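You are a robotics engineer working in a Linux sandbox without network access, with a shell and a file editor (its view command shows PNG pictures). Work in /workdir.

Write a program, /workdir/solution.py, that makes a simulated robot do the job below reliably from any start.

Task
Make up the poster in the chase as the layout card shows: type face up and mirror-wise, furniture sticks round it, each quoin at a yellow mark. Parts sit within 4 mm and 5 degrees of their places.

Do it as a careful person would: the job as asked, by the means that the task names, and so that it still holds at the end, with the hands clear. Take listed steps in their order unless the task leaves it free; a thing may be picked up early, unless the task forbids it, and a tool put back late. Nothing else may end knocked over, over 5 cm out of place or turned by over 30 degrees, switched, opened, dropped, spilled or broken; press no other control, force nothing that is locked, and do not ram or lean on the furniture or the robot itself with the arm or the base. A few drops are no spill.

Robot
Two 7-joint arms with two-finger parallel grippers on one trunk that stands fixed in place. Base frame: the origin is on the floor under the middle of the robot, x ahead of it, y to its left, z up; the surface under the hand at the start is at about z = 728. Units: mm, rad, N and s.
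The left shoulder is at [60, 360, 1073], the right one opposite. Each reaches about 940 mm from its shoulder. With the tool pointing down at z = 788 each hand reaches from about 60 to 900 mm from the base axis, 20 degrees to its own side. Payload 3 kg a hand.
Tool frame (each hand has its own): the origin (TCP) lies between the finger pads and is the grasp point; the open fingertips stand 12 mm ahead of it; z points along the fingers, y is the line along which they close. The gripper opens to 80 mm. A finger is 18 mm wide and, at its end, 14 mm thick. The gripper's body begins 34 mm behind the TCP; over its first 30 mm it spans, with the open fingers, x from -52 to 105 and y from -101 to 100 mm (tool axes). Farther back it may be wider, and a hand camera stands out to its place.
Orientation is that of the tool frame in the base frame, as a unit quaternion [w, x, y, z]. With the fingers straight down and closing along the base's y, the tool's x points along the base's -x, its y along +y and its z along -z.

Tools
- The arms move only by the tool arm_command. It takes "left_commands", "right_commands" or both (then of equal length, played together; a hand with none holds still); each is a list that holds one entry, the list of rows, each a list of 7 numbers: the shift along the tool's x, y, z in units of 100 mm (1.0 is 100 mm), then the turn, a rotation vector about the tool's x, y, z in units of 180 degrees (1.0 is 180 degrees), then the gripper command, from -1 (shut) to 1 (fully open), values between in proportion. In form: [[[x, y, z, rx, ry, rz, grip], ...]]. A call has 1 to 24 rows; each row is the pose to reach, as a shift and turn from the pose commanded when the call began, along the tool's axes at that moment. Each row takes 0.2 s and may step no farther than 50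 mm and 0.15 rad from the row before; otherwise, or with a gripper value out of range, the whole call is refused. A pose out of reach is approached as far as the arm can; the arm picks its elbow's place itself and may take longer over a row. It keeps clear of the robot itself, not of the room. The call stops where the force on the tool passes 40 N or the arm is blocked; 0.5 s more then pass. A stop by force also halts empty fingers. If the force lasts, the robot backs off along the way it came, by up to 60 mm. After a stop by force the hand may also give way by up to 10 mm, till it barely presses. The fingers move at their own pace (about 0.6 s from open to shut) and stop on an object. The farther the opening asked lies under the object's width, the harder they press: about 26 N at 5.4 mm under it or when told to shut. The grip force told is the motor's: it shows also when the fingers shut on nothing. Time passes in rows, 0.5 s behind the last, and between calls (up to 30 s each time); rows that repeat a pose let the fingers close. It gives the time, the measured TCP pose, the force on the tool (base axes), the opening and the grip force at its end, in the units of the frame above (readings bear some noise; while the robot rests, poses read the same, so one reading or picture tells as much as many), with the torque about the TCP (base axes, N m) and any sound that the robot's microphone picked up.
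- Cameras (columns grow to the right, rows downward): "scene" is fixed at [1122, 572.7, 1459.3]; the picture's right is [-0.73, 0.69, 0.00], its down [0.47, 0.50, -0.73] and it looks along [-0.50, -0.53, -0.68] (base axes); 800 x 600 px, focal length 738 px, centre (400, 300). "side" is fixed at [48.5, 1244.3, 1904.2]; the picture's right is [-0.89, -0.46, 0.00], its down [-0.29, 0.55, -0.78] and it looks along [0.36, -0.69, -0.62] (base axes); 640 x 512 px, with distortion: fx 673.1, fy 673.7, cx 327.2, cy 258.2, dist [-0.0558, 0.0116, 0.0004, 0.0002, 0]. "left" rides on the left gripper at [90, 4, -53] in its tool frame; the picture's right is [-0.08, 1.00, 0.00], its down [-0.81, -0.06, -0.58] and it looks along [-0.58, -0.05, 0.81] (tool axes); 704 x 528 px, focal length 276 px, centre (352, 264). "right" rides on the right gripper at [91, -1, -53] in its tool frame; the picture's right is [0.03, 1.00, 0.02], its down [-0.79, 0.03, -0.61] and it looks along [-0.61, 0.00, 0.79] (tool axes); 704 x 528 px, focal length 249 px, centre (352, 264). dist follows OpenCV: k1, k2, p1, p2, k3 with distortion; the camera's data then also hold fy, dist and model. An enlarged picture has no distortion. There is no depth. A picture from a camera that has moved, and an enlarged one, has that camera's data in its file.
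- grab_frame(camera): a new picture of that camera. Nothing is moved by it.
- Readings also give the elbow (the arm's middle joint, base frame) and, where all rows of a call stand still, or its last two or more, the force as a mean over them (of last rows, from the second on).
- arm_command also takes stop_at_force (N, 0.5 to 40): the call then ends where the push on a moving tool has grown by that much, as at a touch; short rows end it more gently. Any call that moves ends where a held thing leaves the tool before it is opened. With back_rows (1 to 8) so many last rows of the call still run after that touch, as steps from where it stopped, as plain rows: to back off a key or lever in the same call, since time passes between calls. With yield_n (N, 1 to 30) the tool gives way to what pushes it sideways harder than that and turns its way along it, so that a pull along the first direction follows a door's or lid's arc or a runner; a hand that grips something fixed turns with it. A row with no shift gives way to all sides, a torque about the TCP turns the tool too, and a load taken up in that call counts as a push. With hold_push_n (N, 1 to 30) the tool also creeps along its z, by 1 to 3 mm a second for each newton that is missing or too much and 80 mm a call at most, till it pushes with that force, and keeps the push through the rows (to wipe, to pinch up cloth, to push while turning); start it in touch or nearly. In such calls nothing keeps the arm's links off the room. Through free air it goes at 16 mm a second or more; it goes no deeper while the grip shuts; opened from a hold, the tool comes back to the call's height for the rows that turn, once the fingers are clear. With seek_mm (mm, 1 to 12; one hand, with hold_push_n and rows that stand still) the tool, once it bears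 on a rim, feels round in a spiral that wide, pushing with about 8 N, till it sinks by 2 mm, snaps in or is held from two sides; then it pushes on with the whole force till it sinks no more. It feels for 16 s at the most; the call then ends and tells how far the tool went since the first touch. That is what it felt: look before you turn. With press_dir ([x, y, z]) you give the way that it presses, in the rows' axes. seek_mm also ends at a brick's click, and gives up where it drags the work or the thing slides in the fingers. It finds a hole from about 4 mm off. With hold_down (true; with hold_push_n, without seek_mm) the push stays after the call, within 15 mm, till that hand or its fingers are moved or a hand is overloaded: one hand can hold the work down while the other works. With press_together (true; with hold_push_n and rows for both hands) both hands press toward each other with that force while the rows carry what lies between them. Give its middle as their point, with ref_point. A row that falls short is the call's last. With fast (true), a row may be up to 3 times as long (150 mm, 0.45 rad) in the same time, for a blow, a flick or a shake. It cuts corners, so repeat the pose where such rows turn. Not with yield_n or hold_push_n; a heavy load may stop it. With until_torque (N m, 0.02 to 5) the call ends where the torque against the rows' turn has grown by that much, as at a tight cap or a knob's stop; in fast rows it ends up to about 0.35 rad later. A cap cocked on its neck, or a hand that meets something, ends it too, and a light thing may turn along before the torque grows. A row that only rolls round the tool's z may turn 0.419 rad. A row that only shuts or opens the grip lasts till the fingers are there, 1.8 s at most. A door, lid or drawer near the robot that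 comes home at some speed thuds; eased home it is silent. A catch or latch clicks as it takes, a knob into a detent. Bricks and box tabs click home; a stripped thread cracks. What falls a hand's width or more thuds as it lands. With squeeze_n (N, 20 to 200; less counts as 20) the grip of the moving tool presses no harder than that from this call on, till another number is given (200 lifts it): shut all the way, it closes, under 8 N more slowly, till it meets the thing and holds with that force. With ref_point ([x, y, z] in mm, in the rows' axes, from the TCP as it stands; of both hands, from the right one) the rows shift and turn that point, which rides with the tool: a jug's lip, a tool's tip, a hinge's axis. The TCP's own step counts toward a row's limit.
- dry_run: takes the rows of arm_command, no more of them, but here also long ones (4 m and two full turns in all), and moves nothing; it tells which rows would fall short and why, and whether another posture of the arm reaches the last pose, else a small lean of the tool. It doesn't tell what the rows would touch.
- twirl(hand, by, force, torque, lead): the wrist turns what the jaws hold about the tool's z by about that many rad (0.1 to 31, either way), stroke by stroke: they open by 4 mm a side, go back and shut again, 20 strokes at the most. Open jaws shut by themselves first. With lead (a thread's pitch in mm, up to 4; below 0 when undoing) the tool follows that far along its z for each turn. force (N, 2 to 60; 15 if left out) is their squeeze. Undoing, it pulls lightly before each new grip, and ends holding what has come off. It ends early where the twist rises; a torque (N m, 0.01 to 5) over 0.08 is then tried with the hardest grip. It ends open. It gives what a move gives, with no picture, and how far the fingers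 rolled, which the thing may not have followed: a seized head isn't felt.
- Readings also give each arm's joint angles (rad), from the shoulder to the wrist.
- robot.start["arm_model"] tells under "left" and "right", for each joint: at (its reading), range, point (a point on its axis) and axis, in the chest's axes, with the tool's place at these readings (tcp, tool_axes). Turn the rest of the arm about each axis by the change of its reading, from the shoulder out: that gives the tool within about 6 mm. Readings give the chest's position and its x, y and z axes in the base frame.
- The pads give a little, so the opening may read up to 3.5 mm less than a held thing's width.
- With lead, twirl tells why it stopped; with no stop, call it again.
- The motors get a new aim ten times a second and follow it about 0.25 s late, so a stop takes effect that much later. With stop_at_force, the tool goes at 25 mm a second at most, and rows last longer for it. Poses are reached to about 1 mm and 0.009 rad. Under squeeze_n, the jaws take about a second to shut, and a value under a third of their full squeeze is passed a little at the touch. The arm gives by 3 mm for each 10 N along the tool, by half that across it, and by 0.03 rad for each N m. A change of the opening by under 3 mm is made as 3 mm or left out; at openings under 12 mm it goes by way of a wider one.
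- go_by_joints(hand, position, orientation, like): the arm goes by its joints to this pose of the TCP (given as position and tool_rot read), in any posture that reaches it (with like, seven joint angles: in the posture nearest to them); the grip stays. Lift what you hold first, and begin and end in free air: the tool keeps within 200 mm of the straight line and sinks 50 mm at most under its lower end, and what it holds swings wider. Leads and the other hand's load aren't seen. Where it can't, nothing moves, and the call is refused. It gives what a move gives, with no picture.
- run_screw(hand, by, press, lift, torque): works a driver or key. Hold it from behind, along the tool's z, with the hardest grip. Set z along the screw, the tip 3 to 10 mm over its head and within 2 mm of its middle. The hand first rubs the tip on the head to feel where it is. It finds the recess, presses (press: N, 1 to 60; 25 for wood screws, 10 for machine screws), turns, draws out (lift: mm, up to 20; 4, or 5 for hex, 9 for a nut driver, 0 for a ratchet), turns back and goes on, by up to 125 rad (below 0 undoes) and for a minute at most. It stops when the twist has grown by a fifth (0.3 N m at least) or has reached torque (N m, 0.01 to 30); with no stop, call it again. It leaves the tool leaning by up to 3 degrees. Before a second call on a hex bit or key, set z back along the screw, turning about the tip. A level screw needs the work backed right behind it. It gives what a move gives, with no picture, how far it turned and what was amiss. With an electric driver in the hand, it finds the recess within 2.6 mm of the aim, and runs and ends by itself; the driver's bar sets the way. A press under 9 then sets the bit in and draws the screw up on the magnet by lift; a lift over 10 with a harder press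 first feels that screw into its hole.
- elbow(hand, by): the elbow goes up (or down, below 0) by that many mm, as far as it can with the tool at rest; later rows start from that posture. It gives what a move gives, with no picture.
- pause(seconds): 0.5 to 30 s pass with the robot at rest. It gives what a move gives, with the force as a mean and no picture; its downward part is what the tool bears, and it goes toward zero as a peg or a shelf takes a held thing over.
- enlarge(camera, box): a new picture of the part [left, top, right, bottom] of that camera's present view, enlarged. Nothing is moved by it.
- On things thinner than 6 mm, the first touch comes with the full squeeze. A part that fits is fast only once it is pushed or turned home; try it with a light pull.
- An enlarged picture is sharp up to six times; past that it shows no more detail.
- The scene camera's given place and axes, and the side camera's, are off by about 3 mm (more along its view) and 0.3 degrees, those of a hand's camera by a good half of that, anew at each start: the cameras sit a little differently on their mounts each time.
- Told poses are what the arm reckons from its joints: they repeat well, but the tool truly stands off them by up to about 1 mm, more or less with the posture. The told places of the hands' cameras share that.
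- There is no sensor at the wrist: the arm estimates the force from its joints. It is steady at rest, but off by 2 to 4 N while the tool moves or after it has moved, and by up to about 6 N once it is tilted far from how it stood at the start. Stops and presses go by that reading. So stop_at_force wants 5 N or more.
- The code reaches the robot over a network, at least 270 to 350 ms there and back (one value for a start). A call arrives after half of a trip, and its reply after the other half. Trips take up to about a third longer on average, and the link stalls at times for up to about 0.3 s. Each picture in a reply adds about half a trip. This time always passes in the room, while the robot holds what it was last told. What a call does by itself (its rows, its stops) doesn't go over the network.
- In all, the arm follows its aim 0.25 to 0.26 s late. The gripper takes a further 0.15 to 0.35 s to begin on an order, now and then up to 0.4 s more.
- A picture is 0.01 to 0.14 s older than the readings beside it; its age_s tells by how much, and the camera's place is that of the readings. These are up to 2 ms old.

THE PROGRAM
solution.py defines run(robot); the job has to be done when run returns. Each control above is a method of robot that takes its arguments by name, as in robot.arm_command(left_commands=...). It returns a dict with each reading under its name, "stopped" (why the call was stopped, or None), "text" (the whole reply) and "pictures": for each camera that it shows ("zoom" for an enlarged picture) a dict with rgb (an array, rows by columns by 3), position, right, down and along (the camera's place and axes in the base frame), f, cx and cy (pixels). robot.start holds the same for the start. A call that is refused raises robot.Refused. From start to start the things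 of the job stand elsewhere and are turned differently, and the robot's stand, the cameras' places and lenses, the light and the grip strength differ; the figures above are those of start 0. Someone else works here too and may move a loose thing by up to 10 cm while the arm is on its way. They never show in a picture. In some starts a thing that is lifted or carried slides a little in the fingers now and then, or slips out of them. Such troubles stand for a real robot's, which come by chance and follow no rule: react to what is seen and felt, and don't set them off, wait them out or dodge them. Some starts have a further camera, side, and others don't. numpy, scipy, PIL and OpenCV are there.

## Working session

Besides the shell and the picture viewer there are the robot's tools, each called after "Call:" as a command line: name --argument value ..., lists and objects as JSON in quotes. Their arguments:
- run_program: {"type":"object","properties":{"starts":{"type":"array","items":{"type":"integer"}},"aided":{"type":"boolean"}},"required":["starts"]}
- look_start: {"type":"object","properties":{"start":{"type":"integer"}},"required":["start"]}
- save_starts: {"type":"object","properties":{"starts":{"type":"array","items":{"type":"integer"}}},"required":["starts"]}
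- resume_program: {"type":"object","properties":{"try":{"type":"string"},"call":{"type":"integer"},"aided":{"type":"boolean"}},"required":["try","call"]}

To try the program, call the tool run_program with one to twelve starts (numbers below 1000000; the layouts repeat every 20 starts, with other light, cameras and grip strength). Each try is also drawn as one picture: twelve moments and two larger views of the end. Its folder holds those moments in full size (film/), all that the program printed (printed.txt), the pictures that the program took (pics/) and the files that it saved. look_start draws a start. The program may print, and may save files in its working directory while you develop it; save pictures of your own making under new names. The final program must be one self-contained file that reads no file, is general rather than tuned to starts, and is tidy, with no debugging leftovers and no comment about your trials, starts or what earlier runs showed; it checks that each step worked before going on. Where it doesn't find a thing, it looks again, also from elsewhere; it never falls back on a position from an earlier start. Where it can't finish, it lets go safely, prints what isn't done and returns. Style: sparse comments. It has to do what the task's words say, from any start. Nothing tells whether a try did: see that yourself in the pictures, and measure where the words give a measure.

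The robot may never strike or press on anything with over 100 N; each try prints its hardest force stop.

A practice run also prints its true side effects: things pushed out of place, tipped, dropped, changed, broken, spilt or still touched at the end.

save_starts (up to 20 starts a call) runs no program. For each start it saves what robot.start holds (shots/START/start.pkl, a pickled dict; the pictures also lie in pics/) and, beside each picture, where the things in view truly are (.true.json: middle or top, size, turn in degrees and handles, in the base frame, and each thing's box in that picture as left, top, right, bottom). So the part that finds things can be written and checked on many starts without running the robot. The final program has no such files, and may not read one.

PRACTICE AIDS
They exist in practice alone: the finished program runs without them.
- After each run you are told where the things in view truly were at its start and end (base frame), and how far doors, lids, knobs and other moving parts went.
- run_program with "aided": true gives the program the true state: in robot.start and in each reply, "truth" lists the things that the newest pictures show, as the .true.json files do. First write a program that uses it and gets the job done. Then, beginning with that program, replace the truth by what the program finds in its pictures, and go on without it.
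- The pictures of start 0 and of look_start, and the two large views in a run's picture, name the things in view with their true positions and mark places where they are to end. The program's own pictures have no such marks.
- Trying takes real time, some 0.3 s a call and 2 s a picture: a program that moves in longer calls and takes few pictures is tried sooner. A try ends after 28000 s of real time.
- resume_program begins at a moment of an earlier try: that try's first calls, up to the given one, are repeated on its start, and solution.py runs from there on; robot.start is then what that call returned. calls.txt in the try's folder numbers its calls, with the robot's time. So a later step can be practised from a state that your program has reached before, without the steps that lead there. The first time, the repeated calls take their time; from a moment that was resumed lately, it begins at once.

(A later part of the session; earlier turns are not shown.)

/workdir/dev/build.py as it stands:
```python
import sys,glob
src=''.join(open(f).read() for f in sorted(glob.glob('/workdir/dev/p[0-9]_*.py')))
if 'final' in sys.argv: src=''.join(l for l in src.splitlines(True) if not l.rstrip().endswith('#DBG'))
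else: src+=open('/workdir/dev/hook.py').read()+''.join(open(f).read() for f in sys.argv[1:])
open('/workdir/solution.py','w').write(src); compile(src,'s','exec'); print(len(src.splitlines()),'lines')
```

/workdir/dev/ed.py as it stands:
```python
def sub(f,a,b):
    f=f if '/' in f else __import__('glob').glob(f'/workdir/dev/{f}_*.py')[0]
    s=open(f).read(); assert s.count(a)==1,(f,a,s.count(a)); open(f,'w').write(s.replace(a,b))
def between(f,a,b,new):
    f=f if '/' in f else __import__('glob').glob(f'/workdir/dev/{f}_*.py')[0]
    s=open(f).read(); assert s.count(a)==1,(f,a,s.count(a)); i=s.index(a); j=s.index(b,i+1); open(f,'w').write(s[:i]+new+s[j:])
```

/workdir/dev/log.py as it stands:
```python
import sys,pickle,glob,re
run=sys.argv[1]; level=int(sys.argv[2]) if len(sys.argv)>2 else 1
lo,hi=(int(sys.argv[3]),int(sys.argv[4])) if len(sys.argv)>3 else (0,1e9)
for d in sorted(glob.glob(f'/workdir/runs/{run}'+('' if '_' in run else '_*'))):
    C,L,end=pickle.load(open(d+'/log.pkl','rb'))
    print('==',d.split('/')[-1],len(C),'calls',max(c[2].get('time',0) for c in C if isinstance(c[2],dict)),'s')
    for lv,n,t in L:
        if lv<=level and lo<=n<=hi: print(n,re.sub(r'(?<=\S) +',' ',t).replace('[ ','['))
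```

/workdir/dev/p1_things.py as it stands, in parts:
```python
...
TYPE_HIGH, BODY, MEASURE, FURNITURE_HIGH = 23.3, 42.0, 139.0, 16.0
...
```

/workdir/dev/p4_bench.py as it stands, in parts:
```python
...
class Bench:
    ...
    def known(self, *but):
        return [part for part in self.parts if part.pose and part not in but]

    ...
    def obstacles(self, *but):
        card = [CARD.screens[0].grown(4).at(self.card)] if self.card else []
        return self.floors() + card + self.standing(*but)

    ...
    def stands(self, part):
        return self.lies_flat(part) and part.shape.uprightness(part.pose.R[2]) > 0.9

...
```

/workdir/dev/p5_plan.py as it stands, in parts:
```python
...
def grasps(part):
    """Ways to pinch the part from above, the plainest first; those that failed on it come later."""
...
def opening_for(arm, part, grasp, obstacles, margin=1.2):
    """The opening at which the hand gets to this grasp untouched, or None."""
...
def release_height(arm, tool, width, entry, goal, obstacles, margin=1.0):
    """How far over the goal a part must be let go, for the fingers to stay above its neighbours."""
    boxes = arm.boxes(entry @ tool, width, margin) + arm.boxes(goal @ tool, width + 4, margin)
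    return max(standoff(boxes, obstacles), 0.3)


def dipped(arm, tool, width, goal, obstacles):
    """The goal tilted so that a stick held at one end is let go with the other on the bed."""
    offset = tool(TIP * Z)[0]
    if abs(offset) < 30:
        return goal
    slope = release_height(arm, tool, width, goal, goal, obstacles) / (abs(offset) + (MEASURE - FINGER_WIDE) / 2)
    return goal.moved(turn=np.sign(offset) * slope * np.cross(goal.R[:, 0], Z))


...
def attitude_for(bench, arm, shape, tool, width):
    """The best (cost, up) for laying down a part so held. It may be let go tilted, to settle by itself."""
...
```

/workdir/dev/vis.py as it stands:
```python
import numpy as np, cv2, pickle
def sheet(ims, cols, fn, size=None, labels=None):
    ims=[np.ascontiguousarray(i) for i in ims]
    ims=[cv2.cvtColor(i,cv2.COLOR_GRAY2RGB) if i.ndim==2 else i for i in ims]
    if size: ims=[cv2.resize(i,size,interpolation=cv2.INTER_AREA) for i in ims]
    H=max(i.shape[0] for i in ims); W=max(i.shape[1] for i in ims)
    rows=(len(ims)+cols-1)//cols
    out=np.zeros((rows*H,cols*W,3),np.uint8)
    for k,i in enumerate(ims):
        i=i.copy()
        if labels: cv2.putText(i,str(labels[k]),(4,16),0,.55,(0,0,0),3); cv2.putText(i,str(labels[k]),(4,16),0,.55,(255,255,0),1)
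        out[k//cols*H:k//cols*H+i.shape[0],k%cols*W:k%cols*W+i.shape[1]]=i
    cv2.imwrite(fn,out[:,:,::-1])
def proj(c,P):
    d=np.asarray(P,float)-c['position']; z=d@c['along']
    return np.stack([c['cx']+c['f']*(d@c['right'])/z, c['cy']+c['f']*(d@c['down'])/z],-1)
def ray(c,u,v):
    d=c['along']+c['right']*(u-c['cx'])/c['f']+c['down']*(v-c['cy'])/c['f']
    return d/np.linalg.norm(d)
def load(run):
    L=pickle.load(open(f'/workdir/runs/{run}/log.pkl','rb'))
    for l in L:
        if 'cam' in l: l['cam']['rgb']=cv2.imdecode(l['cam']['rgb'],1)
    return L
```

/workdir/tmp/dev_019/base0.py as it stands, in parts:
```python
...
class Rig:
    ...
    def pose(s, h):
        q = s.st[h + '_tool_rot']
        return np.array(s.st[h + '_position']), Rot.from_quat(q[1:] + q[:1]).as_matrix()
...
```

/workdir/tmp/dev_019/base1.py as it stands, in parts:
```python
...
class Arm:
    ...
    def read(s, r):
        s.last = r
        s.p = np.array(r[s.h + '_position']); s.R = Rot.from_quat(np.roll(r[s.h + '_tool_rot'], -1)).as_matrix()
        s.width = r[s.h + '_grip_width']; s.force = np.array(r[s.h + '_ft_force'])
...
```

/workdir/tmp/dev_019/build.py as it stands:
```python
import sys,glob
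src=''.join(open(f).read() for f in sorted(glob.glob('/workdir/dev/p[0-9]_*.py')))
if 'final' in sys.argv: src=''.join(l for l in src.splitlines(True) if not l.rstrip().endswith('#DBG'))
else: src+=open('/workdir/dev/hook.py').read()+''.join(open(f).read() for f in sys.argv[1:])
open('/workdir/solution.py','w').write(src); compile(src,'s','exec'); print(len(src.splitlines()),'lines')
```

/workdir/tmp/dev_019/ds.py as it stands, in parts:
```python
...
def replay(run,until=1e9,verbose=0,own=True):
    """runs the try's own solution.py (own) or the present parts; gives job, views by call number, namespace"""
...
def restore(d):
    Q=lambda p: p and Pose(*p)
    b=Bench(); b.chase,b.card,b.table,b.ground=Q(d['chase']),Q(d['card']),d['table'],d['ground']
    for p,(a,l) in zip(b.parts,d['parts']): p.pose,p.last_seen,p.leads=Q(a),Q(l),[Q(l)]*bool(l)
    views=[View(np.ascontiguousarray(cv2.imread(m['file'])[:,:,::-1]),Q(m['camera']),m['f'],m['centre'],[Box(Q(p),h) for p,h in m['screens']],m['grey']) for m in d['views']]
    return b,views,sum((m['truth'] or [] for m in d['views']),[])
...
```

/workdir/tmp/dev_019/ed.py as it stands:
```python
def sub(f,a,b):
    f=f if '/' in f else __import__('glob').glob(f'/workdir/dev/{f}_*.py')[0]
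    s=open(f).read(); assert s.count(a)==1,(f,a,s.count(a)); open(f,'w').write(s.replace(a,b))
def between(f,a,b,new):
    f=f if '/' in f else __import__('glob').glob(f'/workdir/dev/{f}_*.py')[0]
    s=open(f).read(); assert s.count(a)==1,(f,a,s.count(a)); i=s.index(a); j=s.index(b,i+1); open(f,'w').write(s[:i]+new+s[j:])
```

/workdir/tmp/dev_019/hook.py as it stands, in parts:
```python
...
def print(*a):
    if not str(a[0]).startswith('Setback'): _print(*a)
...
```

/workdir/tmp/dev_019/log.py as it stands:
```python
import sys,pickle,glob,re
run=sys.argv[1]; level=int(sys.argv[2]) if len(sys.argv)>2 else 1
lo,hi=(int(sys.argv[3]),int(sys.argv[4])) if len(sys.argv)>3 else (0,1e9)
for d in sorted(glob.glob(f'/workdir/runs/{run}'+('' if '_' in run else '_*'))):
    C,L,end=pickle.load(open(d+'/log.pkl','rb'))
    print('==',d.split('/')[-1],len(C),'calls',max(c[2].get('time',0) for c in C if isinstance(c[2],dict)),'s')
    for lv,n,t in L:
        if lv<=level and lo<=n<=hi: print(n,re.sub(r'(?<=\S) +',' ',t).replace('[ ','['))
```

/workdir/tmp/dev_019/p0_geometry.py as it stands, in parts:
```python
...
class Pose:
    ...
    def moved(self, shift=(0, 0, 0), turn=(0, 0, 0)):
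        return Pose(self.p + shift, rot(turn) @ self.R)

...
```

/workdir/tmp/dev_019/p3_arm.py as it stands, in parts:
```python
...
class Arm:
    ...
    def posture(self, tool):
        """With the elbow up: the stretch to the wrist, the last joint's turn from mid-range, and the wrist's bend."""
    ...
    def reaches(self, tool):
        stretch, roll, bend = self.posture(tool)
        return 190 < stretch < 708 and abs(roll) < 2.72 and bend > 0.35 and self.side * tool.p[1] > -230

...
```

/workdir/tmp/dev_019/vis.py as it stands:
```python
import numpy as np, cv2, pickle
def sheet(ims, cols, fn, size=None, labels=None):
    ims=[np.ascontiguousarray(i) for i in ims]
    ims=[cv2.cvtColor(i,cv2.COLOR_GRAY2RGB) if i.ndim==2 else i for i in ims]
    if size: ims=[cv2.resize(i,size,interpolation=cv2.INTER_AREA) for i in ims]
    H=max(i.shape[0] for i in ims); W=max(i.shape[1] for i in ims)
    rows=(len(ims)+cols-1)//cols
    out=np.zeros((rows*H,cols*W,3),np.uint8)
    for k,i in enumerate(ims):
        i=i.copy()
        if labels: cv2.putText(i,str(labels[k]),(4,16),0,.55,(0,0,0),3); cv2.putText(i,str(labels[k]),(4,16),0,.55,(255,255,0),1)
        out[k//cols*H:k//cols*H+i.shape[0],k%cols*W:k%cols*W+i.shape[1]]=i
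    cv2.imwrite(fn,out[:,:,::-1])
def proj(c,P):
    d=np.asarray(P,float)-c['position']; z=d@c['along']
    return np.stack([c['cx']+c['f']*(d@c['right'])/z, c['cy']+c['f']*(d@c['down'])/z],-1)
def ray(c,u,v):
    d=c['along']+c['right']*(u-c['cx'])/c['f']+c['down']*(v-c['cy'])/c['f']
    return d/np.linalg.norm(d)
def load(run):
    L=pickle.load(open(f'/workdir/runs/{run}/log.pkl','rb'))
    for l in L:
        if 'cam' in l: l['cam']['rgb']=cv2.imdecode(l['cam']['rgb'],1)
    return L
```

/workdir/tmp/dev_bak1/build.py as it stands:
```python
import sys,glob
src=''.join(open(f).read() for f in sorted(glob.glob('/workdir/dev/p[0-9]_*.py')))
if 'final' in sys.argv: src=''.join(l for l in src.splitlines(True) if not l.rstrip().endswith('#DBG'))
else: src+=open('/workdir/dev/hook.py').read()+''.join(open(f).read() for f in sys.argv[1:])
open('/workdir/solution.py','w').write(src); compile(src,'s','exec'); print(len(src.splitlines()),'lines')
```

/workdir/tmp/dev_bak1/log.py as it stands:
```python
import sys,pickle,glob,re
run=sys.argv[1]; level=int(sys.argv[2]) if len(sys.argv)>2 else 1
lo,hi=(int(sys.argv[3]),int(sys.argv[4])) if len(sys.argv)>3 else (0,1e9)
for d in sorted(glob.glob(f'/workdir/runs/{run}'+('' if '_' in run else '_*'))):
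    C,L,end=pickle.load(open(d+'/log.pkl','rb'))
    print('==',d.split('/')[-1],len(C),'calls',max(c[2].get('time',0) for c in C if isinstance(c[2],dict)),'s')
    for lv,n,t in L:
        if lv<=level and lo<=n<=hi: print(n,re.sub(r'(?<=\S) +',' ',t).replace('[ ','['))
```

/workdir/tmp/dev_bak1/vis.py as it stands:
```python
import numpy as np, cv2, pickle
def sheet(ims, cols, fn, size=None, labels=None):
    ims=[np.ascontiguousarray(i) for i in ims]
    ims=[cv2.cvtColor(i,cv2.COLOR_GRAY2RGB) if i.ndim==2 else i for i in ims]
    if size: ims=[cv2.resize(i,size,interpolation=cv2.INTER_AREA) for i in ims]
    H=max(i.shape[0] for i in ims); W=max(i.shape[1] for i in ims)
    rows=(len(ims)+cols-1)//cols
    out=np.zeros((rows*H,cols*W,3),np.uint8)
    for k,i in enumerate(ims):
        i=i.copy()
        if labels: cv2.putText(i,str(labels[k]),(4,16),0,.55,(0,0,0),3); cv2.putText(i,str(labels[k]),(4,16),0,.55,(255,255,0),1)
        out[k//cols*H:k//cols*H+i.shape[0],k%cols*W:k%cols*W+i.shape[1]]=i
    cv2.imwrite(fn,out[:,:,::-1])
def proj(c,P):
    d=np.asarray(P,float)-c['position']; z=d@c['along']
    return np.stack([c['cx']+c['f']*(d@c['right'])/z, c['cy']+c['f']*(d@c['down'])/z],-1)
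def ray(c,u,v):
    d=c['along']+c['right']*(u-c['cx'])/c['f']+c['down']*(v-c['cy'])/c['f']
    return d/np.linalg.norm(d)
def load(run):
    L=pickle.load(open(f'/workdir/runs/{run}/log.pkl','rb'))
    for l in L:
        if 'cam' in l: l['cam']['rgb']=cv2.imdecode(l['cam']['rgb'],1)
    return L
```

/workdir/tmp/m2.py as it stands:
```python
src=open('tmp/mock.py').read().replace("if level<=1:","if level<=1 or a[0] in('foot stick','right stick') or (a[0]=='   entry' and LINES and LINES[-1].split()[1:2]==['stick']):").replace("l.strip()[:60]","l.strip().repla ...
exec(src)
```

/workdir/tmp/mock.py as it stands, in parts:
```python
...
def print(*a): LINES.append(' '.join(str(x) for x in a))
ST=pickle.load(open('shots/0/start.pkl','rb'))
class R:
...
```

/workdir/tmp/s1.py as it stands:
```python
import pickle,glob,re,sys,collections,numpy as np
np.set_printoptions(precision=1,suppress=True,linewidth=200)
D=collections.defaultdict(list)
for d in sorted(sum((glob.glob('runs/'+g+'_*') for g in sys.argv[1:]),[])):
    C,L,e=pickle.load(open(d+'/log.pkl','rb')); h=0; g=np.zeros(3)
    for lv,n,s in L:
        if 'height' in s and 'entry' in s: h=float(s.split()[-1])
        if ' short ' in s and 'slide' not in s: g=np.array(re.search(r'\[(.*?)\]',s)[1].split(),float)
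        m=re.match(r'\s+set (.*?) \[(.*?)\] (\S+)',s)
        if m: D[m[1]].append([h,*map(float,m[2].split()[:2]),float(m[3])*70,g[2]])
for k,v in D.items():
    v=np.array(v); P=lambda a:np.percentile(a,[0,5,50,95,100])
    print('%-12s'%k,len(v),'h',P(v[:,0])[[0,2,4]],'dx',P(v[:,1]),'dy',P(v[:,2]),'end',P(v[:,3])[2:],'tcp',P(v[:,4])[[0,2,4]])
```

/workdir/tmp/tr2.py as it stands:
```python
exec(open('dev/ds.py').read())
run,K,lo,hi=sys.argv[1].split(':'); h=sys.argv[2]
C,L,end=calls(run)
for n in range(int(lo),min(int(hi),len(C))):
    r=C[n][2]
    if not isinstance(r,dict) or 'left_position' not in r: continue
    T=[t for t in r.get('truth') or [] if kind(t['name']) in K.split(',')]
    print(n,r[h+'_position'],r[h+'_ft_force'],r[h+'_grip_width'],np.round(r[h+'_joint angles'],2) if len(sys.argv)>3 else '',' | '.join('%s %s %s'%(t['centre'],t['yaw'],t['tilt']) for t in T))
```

```bash
cd /workdir && python3 - <<'E'
exec(open('/workdir/dev/ed.py').read())
sub('p5',"""    return goal.moved(turn=np.sign(offset) * slope * np.cross(goal.R[:, 0], Z))
""","""    tilted = goal.moved(turn=np.sign(offset) * slope * np.cross(goal.R[:, 0], Z))
    far_end = release_height(arm, tool, width, tilted, tilted, obstacles) - slope * MEASURE / 2
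    return tilted if far_end > -1 else goal
""")
E
python3 tmp/m2.py 0 "[15,3]"; python3 dev/build.py
```

```text
15 24s card 9.0 aside wide [0. 0. 1.] [ 540.  -120.  7 | CHORE fill ['head'] 2 | slide wide [14.57 3.28 0.02] press 0   | foot right  [-55.  0.  13.2] [ 624. -1 |  2.2 height 9.4 | right right  [-55.  0.  11.2] [ 715. - |  1.1 height 6.1
3 24s card 9.6 foot right  [-55.  0.  13.2] [ 461. -3 |  2.2 height 9.2 | right right  [55.  0. 11.2] [ 748. -37 |  1.1 height 6.2
1766 lines
```

Call:
run_program --starts '[67,68,77,78,75,70,66,69]' --aided true

```text
start 67: the program ran to its end; ended at 978 s after 424 calls; force stops 0; side effects: none; picture: runs/026_start67/film.png
truly, at the start (base frame, mm): wide furniture stick middle [789.0, -347.0, 746.0], turned -105.0 degrees; wide furniture stick middle [633.0, -260.0, 746.0], turned 93.0 degrees; poster letter t middle [517.0, -424.0, 750.0], turned 138.0 degrees; poster letter n middle [647.0, 160.0, 750.0], turned 138.0 degrees; poster letter i middle [453.0, 261.0, 750.0], turned -43.0 degrees; poster letter r middle [428.0, -96.0, 750.0], turned 67.0 degrees; poster letter p middle [542.0, 382.0, 750.0], turned -84.0 degrees; star ornament middle [575.0, 293.0, 750.0], turned 158.0 degrees; poster letter e middle [572.0, 179.0, 750.0], turned 135.0 degrees; poster letter l middle [441.0, 68.0, 750.0], turned 112.0 degrees; poster letter a middle [708.0, 216.0, 750.0], turned 133.0 degrees; poster letter s middle [720.0, 30.0, 750.0], turned 177.0 degrees; thick brass rule middle [544.0, -267.0, 750.0], turned -100.0 degrees; narrow furniture stick middle [584.0, -291.0, 746.0], turned -88.0 degrees; narrow furniture stick middle [505.0, -247.0, 746.0], turned -85.0 degrees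; poster quoin middle [448.0, -302.0, 747.0], turned -150.0 degrees
truly, at the end (base frame, mm): wide furniture stick middle [653.0, -10.0, 752.0], turned -84.0 degrees; wide furniture stick middle [585.0, 63.0, 752.0], turned -174.0 degrees; poster letter t middle [616.0, 41.0, 756.0], turned -84.0 degrees; poster letter n middle [619.0, 11.0, 756.0], turned -84.0 degrees; poster letter i middle [622.0, -14.0, 756.0], turned -84.0 degrees; poster letter r middle [625.0, -37.0, 756.0], turned -84.0 degrees; poster letter p middle [628.0, -67.0, 756.0], turned -84.0 degrees; star ornament middle [568.0, 39.0, 756.0], turned -84.0 degrees; poster letter e middle [571.0, 13.0, 756.0], turned -84.0 degrees; poster letter l middle [574.0, -13.0, 756.0], turned -84.0 degrees; poster letter a middle [577.0, -42.0, 756.0], turned -84.0 degrees; poster letter s middle [580.0, -73.0, 756.0], turned -84.0 degrees; thick brass rule middle [598.0, -16.0, 756.0], turned -84.0 degrees; narrow furniture stick middle [601.0, -93.0, 752.0], turned 7.0 degrees; narrow furniture stick middle [547.0, -22.0, 752.0], turned 96.0 degrees; poster quoin middle [531.0, -24.0, 753.0], turned -83.0 degrees
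The forme is made up.

start 68: the program ran to its end; ended at 883 s after 401 calls; force stops 0; side effects: none; picture: runs/026_start68/film.png
truly, at the start (base frame, mm): wide furniture stick middle [597.0, -220.0, 733.0], turned 88.0 degrees; wide furniture stick middle [667.0, -230.0, 733.0], turned -108.0 degrees; poster letter t middle [688.0, 260.0, 737.0], turned -83.0 degrees; poster letter n middle [393.0, 313.0, 737.0], turned 43.0 degrees; poster letter i middle [622.0, 371.0, 737.0], turned 140.0 degrees; poster letter r middle [548.0, 300.0, 737.0], turned -168.0 degrees; poster letter p middle [491.0, -312.0, 737.0], turned 15.0 degrees; star ornament middle [579.0, 221.0, 737.0], turned -18.0 degrees; poster letter e middle [460.0, 217.0, 737.0], turned 22.0 degrees; poster letter l middle [764.0, -40.0, 737.0], turned -157.0 degrees; poster letter a middle [485.0, 309.0, 737.0], turned -75.0 degrees; poster letter s middle [435.0, 79.0, 737.0], turned -101.0 degrees; thick brass rule middle [556.0, -119.0, 737.0], turned 11.0 degrees; narrow furniture stick middle [733.0, -233.0, 733.0], turned 89.0 degrees; narrow furniture stick middle [532.0, -239.0, 733.0], turned -86.0 degrees; poster quoin middle [420.0, -105.0, 734.0], turned 65.0 degrees
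truly, at the end (base frame, mm): wide furniture stick middle [612.0, 125.0, 739.0], turned 173.0 degrees; wide furniture stick middle [663.0, 38.0, 739.0], turned -97.0 degrees; poster letter t middle [638.0, 97.0, 743.0], turned -97.0 degrees; poster letter n middle [634.0, 66.0, 743.0], turned -97.0 degrees; poster letter i middle [631.0, 42.0, 743.0], turned 83.0 degrees; poster letter r middle [628.0, 18.0, 743.0], turned -97.0 degrees; poster letter p middle [625.0, -12.0, 743.0], turned -97.0 degrees; star ornament middle [591.0, 105.0, 743.0], turned -97.0 degrees; poster letter e middle [588.0, 80.0, 743.0], turned -97.0 degrees; poster letter l middle [584.0, 54.0, 743.0], turned -97.0 degrees; poster letter a middle [581.0, 24.0, 743.0], turned -97.0 degrees; poster letter s middle [577.0, -7.0, 743.0], turned -97.0 degrees; thick brass rule middle [608.0, 45.0, 743.0], turned 83.0 degrees; narrow furniture stick middle [592.0, -30.0, 739.0], turned -7.0 degrees; narrow furniture stick middle [556.0, 51.0, 739.0], turned -97.0 degrees; poster quoin middle [542.0, 53.0, 740.0], turned -98.0 degrees
The forme is made up.

start 77: the program ran to its end; ended at 1975 s after 900 calls; force stops 0; side effects: fm quoin1 is still touched; picture: runs/026_start77/film.png
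truly, at the start (base frame, mm): wide furniture stick middle [760.0, -219.0, 731.0], turned -70.0 degrees; wide furniture stick middle [501.0, -211.0, 731.0], turned 84.0 degrees; poster letter t middle [555.0, 383.0, 734.0], turned -163.0 degrees; poster letter n middle [755.0, -85.0, 734.0], turned 175.0 degrees; poster letter i middle [693.0, 193.0, 734.0], turned 106.0 degrees; poster letter r middle [711.0, 251.0, 734.0], turned -171.0 degrees; poster letter p middle [436.0, 213.0, 734.0], turned -114.0 degrees; star ornament middle [460.0, -133.0, 734.0], turned 72.0 degrees; poster letter e middle [571.0, 226.0, 734.0], turned -94.0 degrees; poster letter l middle [541.0, 168.0, 734.0], turned 116.0 degrees; poster letter a middle [450.0, 400.0, 734.0], turned 155.0 degrees; poster letter s middle [561.0, -383.0, 734.0], turned -139.0 degrees; thick brass rule middle [577.0, -207.0, 734.0], turned 101.0 degrees; narrow furniture stick middle [647.0, -188.0, 731.0], turned -66.0 degrees; narrow furniture stick middle [695.0, -224.0, 731.0], turned 111.0 degrees; poster quoin middle [432.0, 85.0, 731.0], turned -51.0 degrees
truly, at the end (base frame, mm): wide furniture stick middle [672.0, 27.0, 737.0], turned -84.0 degrees; wide furniture stick middle [604.0, 101.0, 737.0], turned 6.0 degrees; poster letter t middle [634.0, 79.0, 740.0], turned -84.0 degrees; poster letter n middle [638.0, 48.0, 740.0], turned -84.0 degrees; poster letter i middle [640.0, 24.0, 740.0], turned 96.0 degrees; poster letter r middle [643.0, 0.0, 740.0], turned -84.0 degrees; poster letter p middle [646.0, -30.0, 740.0], turned -84.0 degrees; star ornament middle [586.0, 76.0, 740.0], turned -84.0 degrees; poster letter e middle [589.0, 51.0, 740.0], turned -84.0 degrees; poster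 letter l middle [592.0, 24.0, 740.0], turned -84.0 degrees; poster letter a middle [595.0, -5.0, 740.0], turned -84.0 degrees; poster letter s middle [598.0, -36.0, 740.0], turned -84.0 degrees; thick brass rule middle [616.0, 21.0, 740.0], turned -84.0 degrees; narrow furniture stick middle [565.0, 16.0, 737.0], turned 96.0 degrees; narrow furniture stick middle [619.0, -55.0, 737.0], turned -174.0 degrees; poster quoin middle [441.0, 60.0, 767.0], turned -90.0 degrees
CRASH

start 78: the program ran to its end; ended at 835 s after 389 calls; force stops 0; side effects: none; picture: runs/026_start78/film.png
truly, at the start (base frame, mm): wide furniture stick middle [781.0, -110.0, 735.0], turned -78.0 degrees; wide furniture stick middle [626.0, -118.0, 735.0], turned 99.0 degrees; poster letter t middle [553.0, 288.0, 739.0], turned -93.0 degrees; poster letter n middle [442.0, 34.0, 739.0], turned 112.0 degrees; poster letter i middle [447.0, -109.0, 739.0], turned 158.0 degrees; poster letter r middle [537.0, 449.0, 739.0], turned -3.0 degrees; poster letter p middle [753.0, 342.0, 739.0], turned -19.0 degrees; star ornament middle [666.0, 354.0, 739.0], turned 62.0 degrees; poster letter e middle [586.0, 361.0, 739.0], turned -74.0 degrees; poster letter l middle [703.0, 419.0, 739.0], turned -53.0 degrees; poster letter a middle [403.0, 334.0, 739.0], turned 29.0 degrees; poster letter s middle [539.0, 520.0, 739.0], turned -73.0 degrees; thick brass rule middle [570.0, -122.0, 739.0], turned 115.0 degrees; narrow furniture stick middle [662.0, -66.0, 735.0], turned -87.0 degrees; narrow furniture stick middle [525.0, -128.0, 735.0], turned -75.0 degrees; poster quoin middle [464.0, 432.0, 736.0], turned -89.0 degrees
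truly, at the end (base frame, mm): wide furniture stick middle [654.0, 141.0, 741.0], turned -85.0 degrees; wide furniture stick middle [586.0, 215.0, 741.0], turned -175.0 degrees; poster letter t middle [617.0, 193.0, 745.0], turned -85.0 degrees; poster letter n middle [620.0, 162.0, 745.0], turned -85.0 degrees; poster letter i middle [622.0, 138.0, 745.0], turned 95.0 degrees; poster letter r middle [625.0, 114.0, 745.0], turned -85.0 degrees; poster letter p middle [627.0, 84.0, 745.0], turned -85.0 degrees; star ornament middle [569.0, 191.0, 745.0], turned -85.0 degrees; poster letter e middle [572.0, 166.0, 745.0], turned -85.0 degrees; poster letter l middle [574.0, 139.0, 745.0], turned -85.0 degrees; poster letter a middle [577.0, 110.0, 745.0], turned -85.0 degrees; poster letter s middle [580.0, 79.0, 745.0], turned -85.0 degrees; thick brass rule middle [599.0, 136.0, 745.0], turned -85.0 degrees; narrow furniture stick middle [600.0, 59.0, 741.0], turned -175.0 degrees; narrow furniture stick middle [547.0, 131.0, 741.0], turned 95.0 degrees; poster quoin middle [602.0, 44.0, 742.0], turned 5.0 degrees
The forme is made up.

start 75: the program ran to its end; ended at 890 s after 403 calls; force stops 0; side effects: none; picture: runs/026_start75/film.png
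truly, at the start (base frame, mm): wide furniture stick middle [811.0, -91.0, 729.0], turned 123.0 degrees; wide furniture stick middle [558.0, -122.0, 729.0], turned 88.0 degrees; poster letter t middle [464.0, 310.0, 733.0], turned -162.0 degrees; poster letter n middle [643.0, 335.0, 733.0], turned 173.0 degrees; poster letter i middle [563.0, 309.0, 733.0], turned -84.0 degrees; poster letter r middle [506.0, 392.0, 733.0], turned 90.0 degrees; poster letter p middle [704.0, 508.0, 733.0], turned 152.0 degrees; star ornament middle [462.0, 476.0, 733.0], turned -101.0 degrees; poster letter e middle [404.0, 303.0, 733.0], turned -167.0 degrees; poster letter l middle [444.0, 173.0, 733.0], turned -178.0 degrees; poster letter a middle [400.0, 474.0, 733.0], turned 68.0 degrees; poster letter s middle [533.0, -246.0, 733.0], turned -54.0 degrees; thick brass rule middle [472.0, -100.0, 733.0], turned 74.0 degrees; narrow furniture stick middle [715.0, -130.0, 729.0], turned 96.0 degrees; narrow furniture stick middle [624.0, -129.0, 729.0], turned 110.0 degrees; poster quoin middle [416.0, 39.0, 730.0], turned 119.0 degrees
truly, at the end (base frame, mm): wide furniture stick middle [677.0, 144.0, 735.0], turned -77.0 degrees; wide furniture stick middle [602.0, 209.0, 735.0], turned -167.0 degrees; poster letter t middle [634.0, 191.0, 739.0], turned -77.0 degrees; poster letter n middle [641.0, 161.0, 739.0], turned -77.0 degrees; poster letter i middle [646.0, 137.0, 739.0], turned -77.0 degrees; poster letter r middle [651.0, 114.0, 739.0], turned -77.0 degrees; poster letter p middle [658.0, 84.0, 739.0], turned -77.0 degrees; star ornament middle [587.0, 183.0, 739.0], turned -77.0 degrees; poster letter e middle [592.0, 158.0, 739.0], turned -77.0 degrees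; poster letter l middle [598.0, 132.0, 739.0], turned -77.0 degrees; poster letter a middle [604.0, 103.0, 739.0], turned -77.0 degrees; poster letter s middle [611.0, 73.0, 739.0], turned -77.0 degrees; thick brass rule middle [623.0, 132.0, 739.0], turned 103.0 degrees; narrow furniture stick middle [634.0, 56.0, 735.0], turned 13.0 degrees; narrow furniture stick middle [572.0, 121.0, 735.0], turned 103.0 degrees; poster quoin middle [558.0, 117.0, 736.0], turned -78.0 degrees
The forme is made up.

start 70: the program ran to its end; ended at 883 s after 404 calls; force stops 0; side effects: none; picture: runs/026_start70/film.png
truly, at the start (base frame, mm): wide furniture stick middle [734.0, -128.0, 729.0], turned -83.0 degrees; wide furniture stick middle [650.0, -173.0, 729.0], turned -113.0 degrees; poster letter t middle [554.0, -355.0, 733.0], turned 154.0 degrees; poster letter n middle [460.0, 255.0, 733.0], turned -116.0 degrees; poster letter i middle [717.0, 269.0, 733.0], turned 51.0 degrees; poster letter r middle [562.0, 319.0, 733.0], turned 61.0 degrees; poster letter p middle [589.0, 428.0, 733.0], turned -9.0 degrees; star ornament middle [552.0, 247.0, 733.0], turned 68.0 degrees; poster letter e middle [457.0, 315.0, 733.0], turned 2.0 degrees; poster letter l middle [648.0, 202.0, 733.0], turned 65.0 degrees; poster letter a middle [466.0, 459.0, 733.0], turned -11.0 degrees; poster letter s middle [444.0, 25.0, 733.0], turned -13.0 degrees; thick brass rule middle [595.0, -188.0, 733.0], turned -94.0 degrees; narrow furniture stick middle [542.0, -232.0, 729.0], turned -90.0 degrees; narrow furniture stick middle [425.0, -199.0, 729.0], turned -92.0 degrees; poster quoin middle [417.0, -66.0, 729.0], turned -157.0 degrees
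truly, at the end (base frame, mm): wide furniture stick middle [654.0, 42.0, 735.0], turned 87.0 degrees; wide furniture stick middle [598.0, 126.0, 735.0], turned -3.0 degrees; poster letter t middle [626.0, 100.0, 739.0], turned -93.0 degrees; poster letter n middle [624.0, 69.0, 739.0], turned -93.0 degrees; poster letter i middle [623.0, 44.0, 739.0], turned 87.0 degrees; poster letter r middle [621.0, 21.0, 739.0], turned -93.0 degrees; poster letter p middle [620.0, -10.0, 739.0], turned -93.0 degrees; star ornament middle [578.0, 105.0, 739.0], turned -93.0 degrees; poster letter e middle [577.0, 79.0, 739.0], turned -93.0 degrees; poster letter l middle [575.0, 53.0, 739.0], turned -93.0 degrees; poster letter a middle [573.0, 24.0, 739.0], turned -93.0 degrees; poster letter s middle [572.0, -8.0, 739.0], turned -94.0 degrees; thick brass rule middle [599.0, 46.0, 739.0], turned -93.0 degrees; narrow furniture stick middle [589.0, -30.0, 735.0], turned 177.0 degrees; narrow furniture stick middle [547.0, 49.0, 735.0], turned -93.0 degrees; poster quoin middle [532.0, 49.0, 735.0], turned -93.0 degrees
The forme is made up.

start 66: the program ran to its end; ended at 812 s after 379 calls; force stops 0; side effects: none; picture: runs/026_start66/film.png
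truly, at the start (base frame, mm): wide furniture stick middle [701.0, -196.0, 730.0], turned -80.0 degrees; wide furniture stick middle [591.0, -245.0, 730.0], turned -88.0 degrees; poster letter t middle [559.0, 223.0, 733.0], turned -60.0 degrees; poster letter n middle [541.0, 423.0, 733.0], turned 96.0 degrees; poster letter i middle [776.0, 260.0, 733.0], turned -94.0 degrees; poster letter r middle [850.0, 292.0, 733.0], turned -162.0 degrees; poster letter p middle [680.0, 324.0, 733.0], turned 87.0 degrees; star ornament middle [635.0, 427.0, 733.0], turned -146.0 degrees; poster letter e middle [630.0, 203.0, 733.0], turned 0.0 degrees; poster letter l middle [432.0, 197.0, 733.0], turned -13.0 degrees; poster letter a middle [690.0, 229.0, 733.0], turned -132.0 degrees; poster letter s middle [406.0, -218.0, 733.0], turned -34.0 degrees; thick brass rule middle [496.0, -179.0, 733.0], turned 92.0 degrees; narrow furniture stick middle [551.0, -193.0, 730.0], turned -98.0 degrees; narrow furniture stick middle [633.0, -168.0, 730.0], turned 101.0 degrees; poster quoin middle [387.0, -49.0, 730.0], turned -136.0 degrees
truly, at the end (base frame, mm): wide furniture stick middle [650.0, 37.0, 736.0], turned 86.0 degrees; wide furniture stick middle [596.0, 121.0, 736.0], turned 176.0 degrees; poster letter t middle [623.0, 94.0, 739.0], turned -94.0 degrees; poster letter n middle [621.0, 63.0, 739.0], turned -94.0 degrees; poster letter i middle [619.0, 38.0, 739.0], turned -94.0 degrees; poster letter r middle [617.0, 15.0, 739.0], turned -94.0 degrees; poster letter p middle [615.0, -16.0, 739.0], turned -94.0 degrees; star ornament middle [575.0, 100.0, 739.0], turned -94.0 degrees; poster letter e middle [574.0, 74.0, 739.0], turned -94.0 degrees; poster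 letter l middle [572.0, 48.0, 739.0], turned -94.0 degrees; poster letter a middle [569.0, 19.0, 739.0], turned -94.0 degrees; poster letter s middle [567.0, -12.0, 739.0], turned -94.0 degrees; thick brass rule middle [595.0, 41.0, 739.0], turned -94.0 degrees; narrow furniture stick middle [544.0, 44.0, 736.0], turned -94.0 degrees; narrow furniture stick middle [584.0, -35.0, 736.0], turned -4.0 degrees; poster quoin middle [583.0, -50.0, 736.0], turned 176.0 degrees
The forme is made up.

start 69: the program ran to its end; ended at 832 s after 380 calls; force stops 0; side effects: none; picture: runs/026_start69/film.png
truly, at the start (base frame, mm): wide furniture stick middle [749.0, -246.0, 741.0], turned 76.0 degrees; wide furniture stick middle [590.0, -221.0, 741.0], turned 102.0 degrees; poster letter t middle [428.0, 267.0, 745.0], turned 170.0 degrees; poster letter n middle [432.0, 201.0, 745.0], turned -129.0 degrees; poster letter i middle [670.0, 329.0, 745.0], turned -144.0 degrees; poster letter r middle [601.0, 167.0, 745.0], turned 69.0 degrees; poster letter p middle [408.0, 431.0, 745.0], turned 136.0 degrees; star ornament middle [532.0, 152.0, 745.0], turned -179.0 degrees; poster letter e middle [737.0, 292.0, 745.0], turned -40.0 degrees; poster letter l middle [588.0, 312.0, 745.0], turned -30.0 degrees; poster letter a middle [438.0, -176.0, 745.0], turned 54.0 degrees; poster letter s middle [476.0, -256.0, 745.0], turned -107.0 degrees; thick brass rule middle [534.0, -244.0, 745.0], turned 105.0 degrees; narrow furniture stick middle [647.0, -272.0, 741.0], turned 85.0 degrees; narrow furniture stick middle [437.0, 26.0, 741.0], turned -60.0 degrees; poster quoin middle [524.0, 348.0, 742.0], turned -37.0 degrees
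truly, at the end (base frame, mm): wide furniture stick middle [666.0, 6.0, 747.0], turned 94.0 degrees; wide furniture stick middle [602.0, 83.0, 747.0], turned 4.0 degrees; poster letter t middle [631.0, 59.0, 751.0], turned -86.0 degrees; poster letter n middle [633.0, 28.0, 751.0], turned -86.0 degrees; poster letter i middle [634.0, 4.0, 751.0], turned 94.0 degrees; poster letter r middle [636.0, -20.0, 751.0], turned -86.0 degrees; poster letter p middle [638.0, -50.0, 751.0], turned -86.0 degrees; star ornament middle [583.0, 59.0, 751.0], turned -86.0 degrees; poster letter e middle [584.0, 33.0, 751.0], turned -86.0 degrees; poster letter l middle [586.0, 7.0, 751.0], turned -86.0 degrees; poster letter a middle [588.0, -23.0, 751.0], turned -86.0 degrees; poster letter s middle [590.0, -54.0, 751.0], turned -86.0 degrees; thick brass rule middle [610.0, 3.0, 751.0], turned 94.0 degrees; narrow furniture stick middle [610.0, -73.0, 747.0], turned -176.0 degrees; narrow furniture stick middle [559.0, 0.0, 747.0], turned 94.0 degrees; poster quoin middle [544.0, -2.0, 748.0], turned -87.0 degrees
The forme is made up.
```

```bash
cd /workdir && python3 dev/log.py 026_start77 1 340 520 | cut -c1-150 | head -70; python3 tmp/s1.py 026 | tail -4
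```

```text
== 026_start77 901 calls 1975.1 s
343    play left the held thing left the tool; the commanded [-28.36 82.28 -0.73] [0. 0. 0.85]
343 SETBACK stopped in row 18 (left hand): the held thing left the tool; the commanded pose is now the
344 CHORE hunt ['A'] 1
350    found 1 ('0.96', array([523.08, 228.8 , 12.36]), array([0., -0., 1.]))
350 CHORE inspect [] 5
356 CHORE fill ['sort A'] 2
440    play left the held thing left the tool; the commanded [-58.18 35.85 0.68] [-0. 0. 1.84]
440 SETBACK stopped in row 10 (left hand): the held thing left the tool; the commanded pose is now the
441 CHORE hunt ['quoin'] 1
453    found 2 ('0.74', array([480.97, 68.61, 8.66]), array([-0., -1., -0.]))
453    refresh rule [0.67 0.65] 0.52 [-0.87 -0.06 0.19]
453    refresh wide [0.7 0.69] 0.80 [3.49 0.71 0.6 ]
453    refresh quoin [0.72 0.72] 0.60 [-0.12 0.61 0.67]
453    refresh rule [0.66 0.64] 0.61 [0.7 0.16 0.67]
453    refresh N [0.67 0.71] 0.70 [-0.59 -0.7 -0.75]
453    refresh I [0.65 0.65] 0.60 [0.8 -0.62 0.07]
453    refresh R [0.7 0.7] 0.54 [-0.24 -0.38 0.43]
453 CHORE inspect [] 6
459 CHORE fill ['foot quoin'] 2
467 CHORE lay_aside ['left'] 1
467    aside quoin [0. -1. 0.] [440. 60. 730.32]
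476 CHORE nudge ['foot stick', 'narrow'] 1
479    slide narrow [1.41 0.15 0. ] press 0 short 0.2 [-0.04 0.35 0. ]
483 CHORE inspect [] 7
490 CHORE fill ['foot quoin'] 3
498 CHORE lay_aside ['left'] 1
498    aside quoin [0. -1. 0.] [440. 60. 730.32]
507 CHORE nudge ['foot stick', 'narrow'] 2
510    slide narrow [1.13 0.12 0. ] press 0 short 0.3 [-0.04 0.35 0. ]
514 CHORE inspect [] 8
foot stick   8 h [8.7 9.4 9.9] dx [-0.2  0.5  2.8  3.5  3.7] dy [-2.6 -2.1 -0.9 -0.5 -0.4] end [0.1 0.4 0.5] tcp [13.2 13.2 13.2]
right stick  8 h [5.7 6.5 7. ] dx [1.2 1.3 1.7 2.  2. ] dy [-1.6 -1.6 -1.3 -0.8 -0.7] end [0.3 0.4 0.4] tcp [-11.2  11.2  11.2]
foot quoin   7 h [10.  10.8 11.4] dx [-1.4 -1.1 -0.1  0.5  0.5] dy [-1.5 -1.4 -0.6  0.   0.1] end [0.2 0.7 0.8] tcp [11.3 11.3 11.3]
right quoin  7 h [10.9 11.6 16.7] dx [0.4 0.5 1.  1.5 1.6] dy [-0.8 -0.7 -0.5  0.3  0.3] end [0.1 0.2 0.2] tcp [11.3 11.3 11.3]
```

```bash
cd /workdir && sed -n 30,80p dev/ds.py; python3 tmp/tr2.py 026_start77:quoin:438:480 left | grep quoin | cut -c1-150 | head -20; python3 dev/log.py 026_start77 1 520 900 | grep -E "aside|fill|rearr|SETB" | cut -c1-100 | tail -12
```

```text
    d=f'/workdir/runs/{run}'; C,L,end=pickle.load(open(d+'/log.pkl','rb'))
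    files=sorted((f for f in glob.glob(d+'/pics/*.png') if '/000_' not in f),key=lambda f:int(os.path.basename(f).split('_')[0]))
    need=[(n,k,p) for n,c in enumerate(C) if n and isinstance(c[2],dict) for k,p in c[2]['pictures'].items()]
    for (n,k,p),f in zip(need[::-1],files[::-1]): p['file']=f
    for k,p in C[0][2]['pictures'].items(): p['file']=d+f'/pics/000_{k}.png'
    return C,L,end
def pic(C,n):
    p=list(C[n][2]['pictures'].values())[0]; return np.ascontiguousarray(cv2.imread(p['file'])[:,:,::-1])
class Done(BaseException): pass
class Replay:
    class Refused(Exception): pass
    def __init__(s,run,until=1e9):
        s.C,s.L,s.end=calls(run); s.n=0; s.until=until; s.start=s.get(0)
    def get(s,n):
        r=dict(s.C[n][2]); r['pictures']={k:dict(p,rgb=np.ascontiguousarray(cv2.imread(p['file'])[:,:,::-1])) for k,p in r['pictures'].items()}; return r
    def __getattr__(s,name):
        def call(**kw):
            if s.n>=min(s.until,len(s.C)-1): raise Done('end')
            s.n+=1; c=s.C[s.n]
            if c[0]!=name or set(c[1])!=set(kw): raise Done(f'diverged at {s.n}: {name} vs {c[0]}')
            if isinstance(c[2],str): raise s.Refused(c[2])
            return s.get(s.n)
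        return call
def replay(run,until=1e9,verbose=0,own=True):
    """runs the try's own solution.py (own) or the present parts; gives job, views by call number, namespace"""
    ns={}
    src=open(f'/workdir/runs/{run}/solution.py').read().split('# ======== development hook')[0] if own else ''.join(open(f).read() for f in sorted(glob.glob('/workdir/dev/p[0-9]_*.py')))
    exec(compile(src,'sol','exec'),ns); R=Replay(run,until); views={}
    ns['LOG']=lambda *a,level=1: level<=verbose and print(R.n,*a)
    look=ns['Arm'].look
    def keep(self,*a,**k): v=look(self,*a,**k); views[R.n]=v; [views.pop(m) for m in list(views) if m<R.n-40]; v.hand=self.name; v.truth=R.C[R.n][2].get('truth'); return v
    ns['Arm'].look=keep
    job=ns['Compositor'](R)
    try: job.work()
    except Done as e:
        if str(e)!='end': print(e)
    except ns['Setback'] as e: print('gave up',e)
    return job,views,ns
def bright(im): return (255*(im/255.)**.7).astype(np.uint8)
def cases(pattern='*',what=None):
    for f in sorted(glob.glob(f'/workdir/tmp/set_{pattern}.pkl')):
        for d in pickle.load(open(f,'rb')):
            if what in (None,d['what']): yield d
def restore(d):
    Q=lambda p: p and Pose(*p)
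    b=Bench(); b.chase,b.card,b.table,b.ground=Q(d['chase']),Q(d['card']),d['table'],d['ground']
    for p,(a,l) in zip(b.parts,d['parts']): p.pose,p.last_seen,p.leads=Q(a),Q(l),[Q(l)]*bool(l)
    views=[View(np.ascontiguousarray(cv2.imread(m['file'])[:,:,::-1]),Q(m['camera']),m['f'],m['centre'],[Box(Q(p),h) for p,h in m['screens']],m['grey']) for m in d['views']]
    return b,views,sum((m['truth'] or [] for m in d['views']),[])
def err(part,T):
    ts=[t for t in T if kind(t['name'])==part.shape.kind]
851 CHORE lay_aside ['left'] 1
851    aside quoin [0. -1. 0.] [440. 60. 730.32]
860 CHORE fill ['right quoin'] 11
867 CHORE lay_aside ['left'] 1
867    aside quoin [0. -1. 0.] [440. 60. 730.32]
876 CHORE fill ['right quoin'] 12
883 CHORE lay_aside ['left'] 1
883    aside quoin [0. -1. 0.] [440. 60. 730.32]
892 CHORE rearrange ['quoin'] 1
899 CHORE lay_aside ['left'] 1
899    aside quoin [0. -1. 0.] [440. 60. 730.32]
  File "solution.py", line 1501, in lay_aside
```

```bash
cd /workdir && cat > tmp/q5.py <<'E'
exec(open('dev/ds.py').read())
if not os.path.exists('tmp/q5.pkl'):
    job,views,ns=replay('026_start77',489); b=job.bench; P=lambda p:p and (p.p,p.R)
    pickle.dump(dict(chase=P(b.chase),card=P(b.card),table=b.table,ground=b.ground,parts=[(P(p.pose),None) for p in b.parts],views=[]),open('tmp/q5.pkl','wb'))
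b=restore(pickle.load(open('tmp/q5.pkl','rb')))[0]
class R: start=pickle.load(open('shots/0/start.pkl','rb'))
arms=[Arm(R,'left'),Arm(R,'right')]
part=[p for p in b.known() if not b.stands(p)][0]; print(part.pose.p,part.pose.R)
ob=b.obstacles(part); seen=set()
for cost,g in grasps(part):
    more,up=attitude_for(b,arms[0],part.shape,g.tool,g.width)
    if more<200:
        t=part.pose@g.approach
        key=(t.R[:,2].round(1).tobytes(),t.R[:,0].round(1).tobytes())
        ok=[bool(opening_for(a,part,g,ob)) for a in arms]
        if key not in seen or any(ok): print('%.0f %.0f'%(cost,more),g.width,g.tool.p,t.R[:,2],t.R[:,0],[a.reaches(t) for a in arms],ok,[bool(opening_for(a,part,g,ob[:1])) for a in arms],np.array(arms[0].posture(t)))
        seen.add(key)
E
python3 tmp/q5.py | head -30
```

```text
Setback: stopped in row 13 (right hand): the held thing left the tool; the commanded pose is now the measured one
Setback: stopped in row 7 (left hand): the held thing left the tool; the commanded pose is now the measured one
Setback: stopped in row 3 (left hand): the held thing left the tool; the commanded pose is now the measured one
Setback: the P has moved
Setback: stopped in row 18 (left hand): the held thing left the tool; the commanded pose is now the measured one
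Setback: stopped in row 10 (left hand): the held thing left the tool; the commanded pose is now the measured one
[440.08  58.98 730.25] [[ 0. -0.  1.]
 [-1.  0.  0.]
 [-0. -1. -0.]]
10 25 52.0 [  0.   -10.14   4.97] [-0.41 -0.   -0.91] [ 0.91  0.   -0.41] [np.True_, np.True_] [False, False] [True, True] [489.55  -1.96   1.05]
18 25 52.0 [ 0.   -8.33  7.86] [-0.64 -0.   -0.76] [-0.76 -0.    0.64] [np.True_, np.True_] [False, False] [False, False] [545.97   1.14   1.18]
22 18 52.0 [ 0.   -6.87  9.32] [-0.76 -0.   -0.64] [-0.64 -0.    0.76] [np.True_, np.True_] [False, False] [False, False] [580.51   1.13   1.2 ]
```

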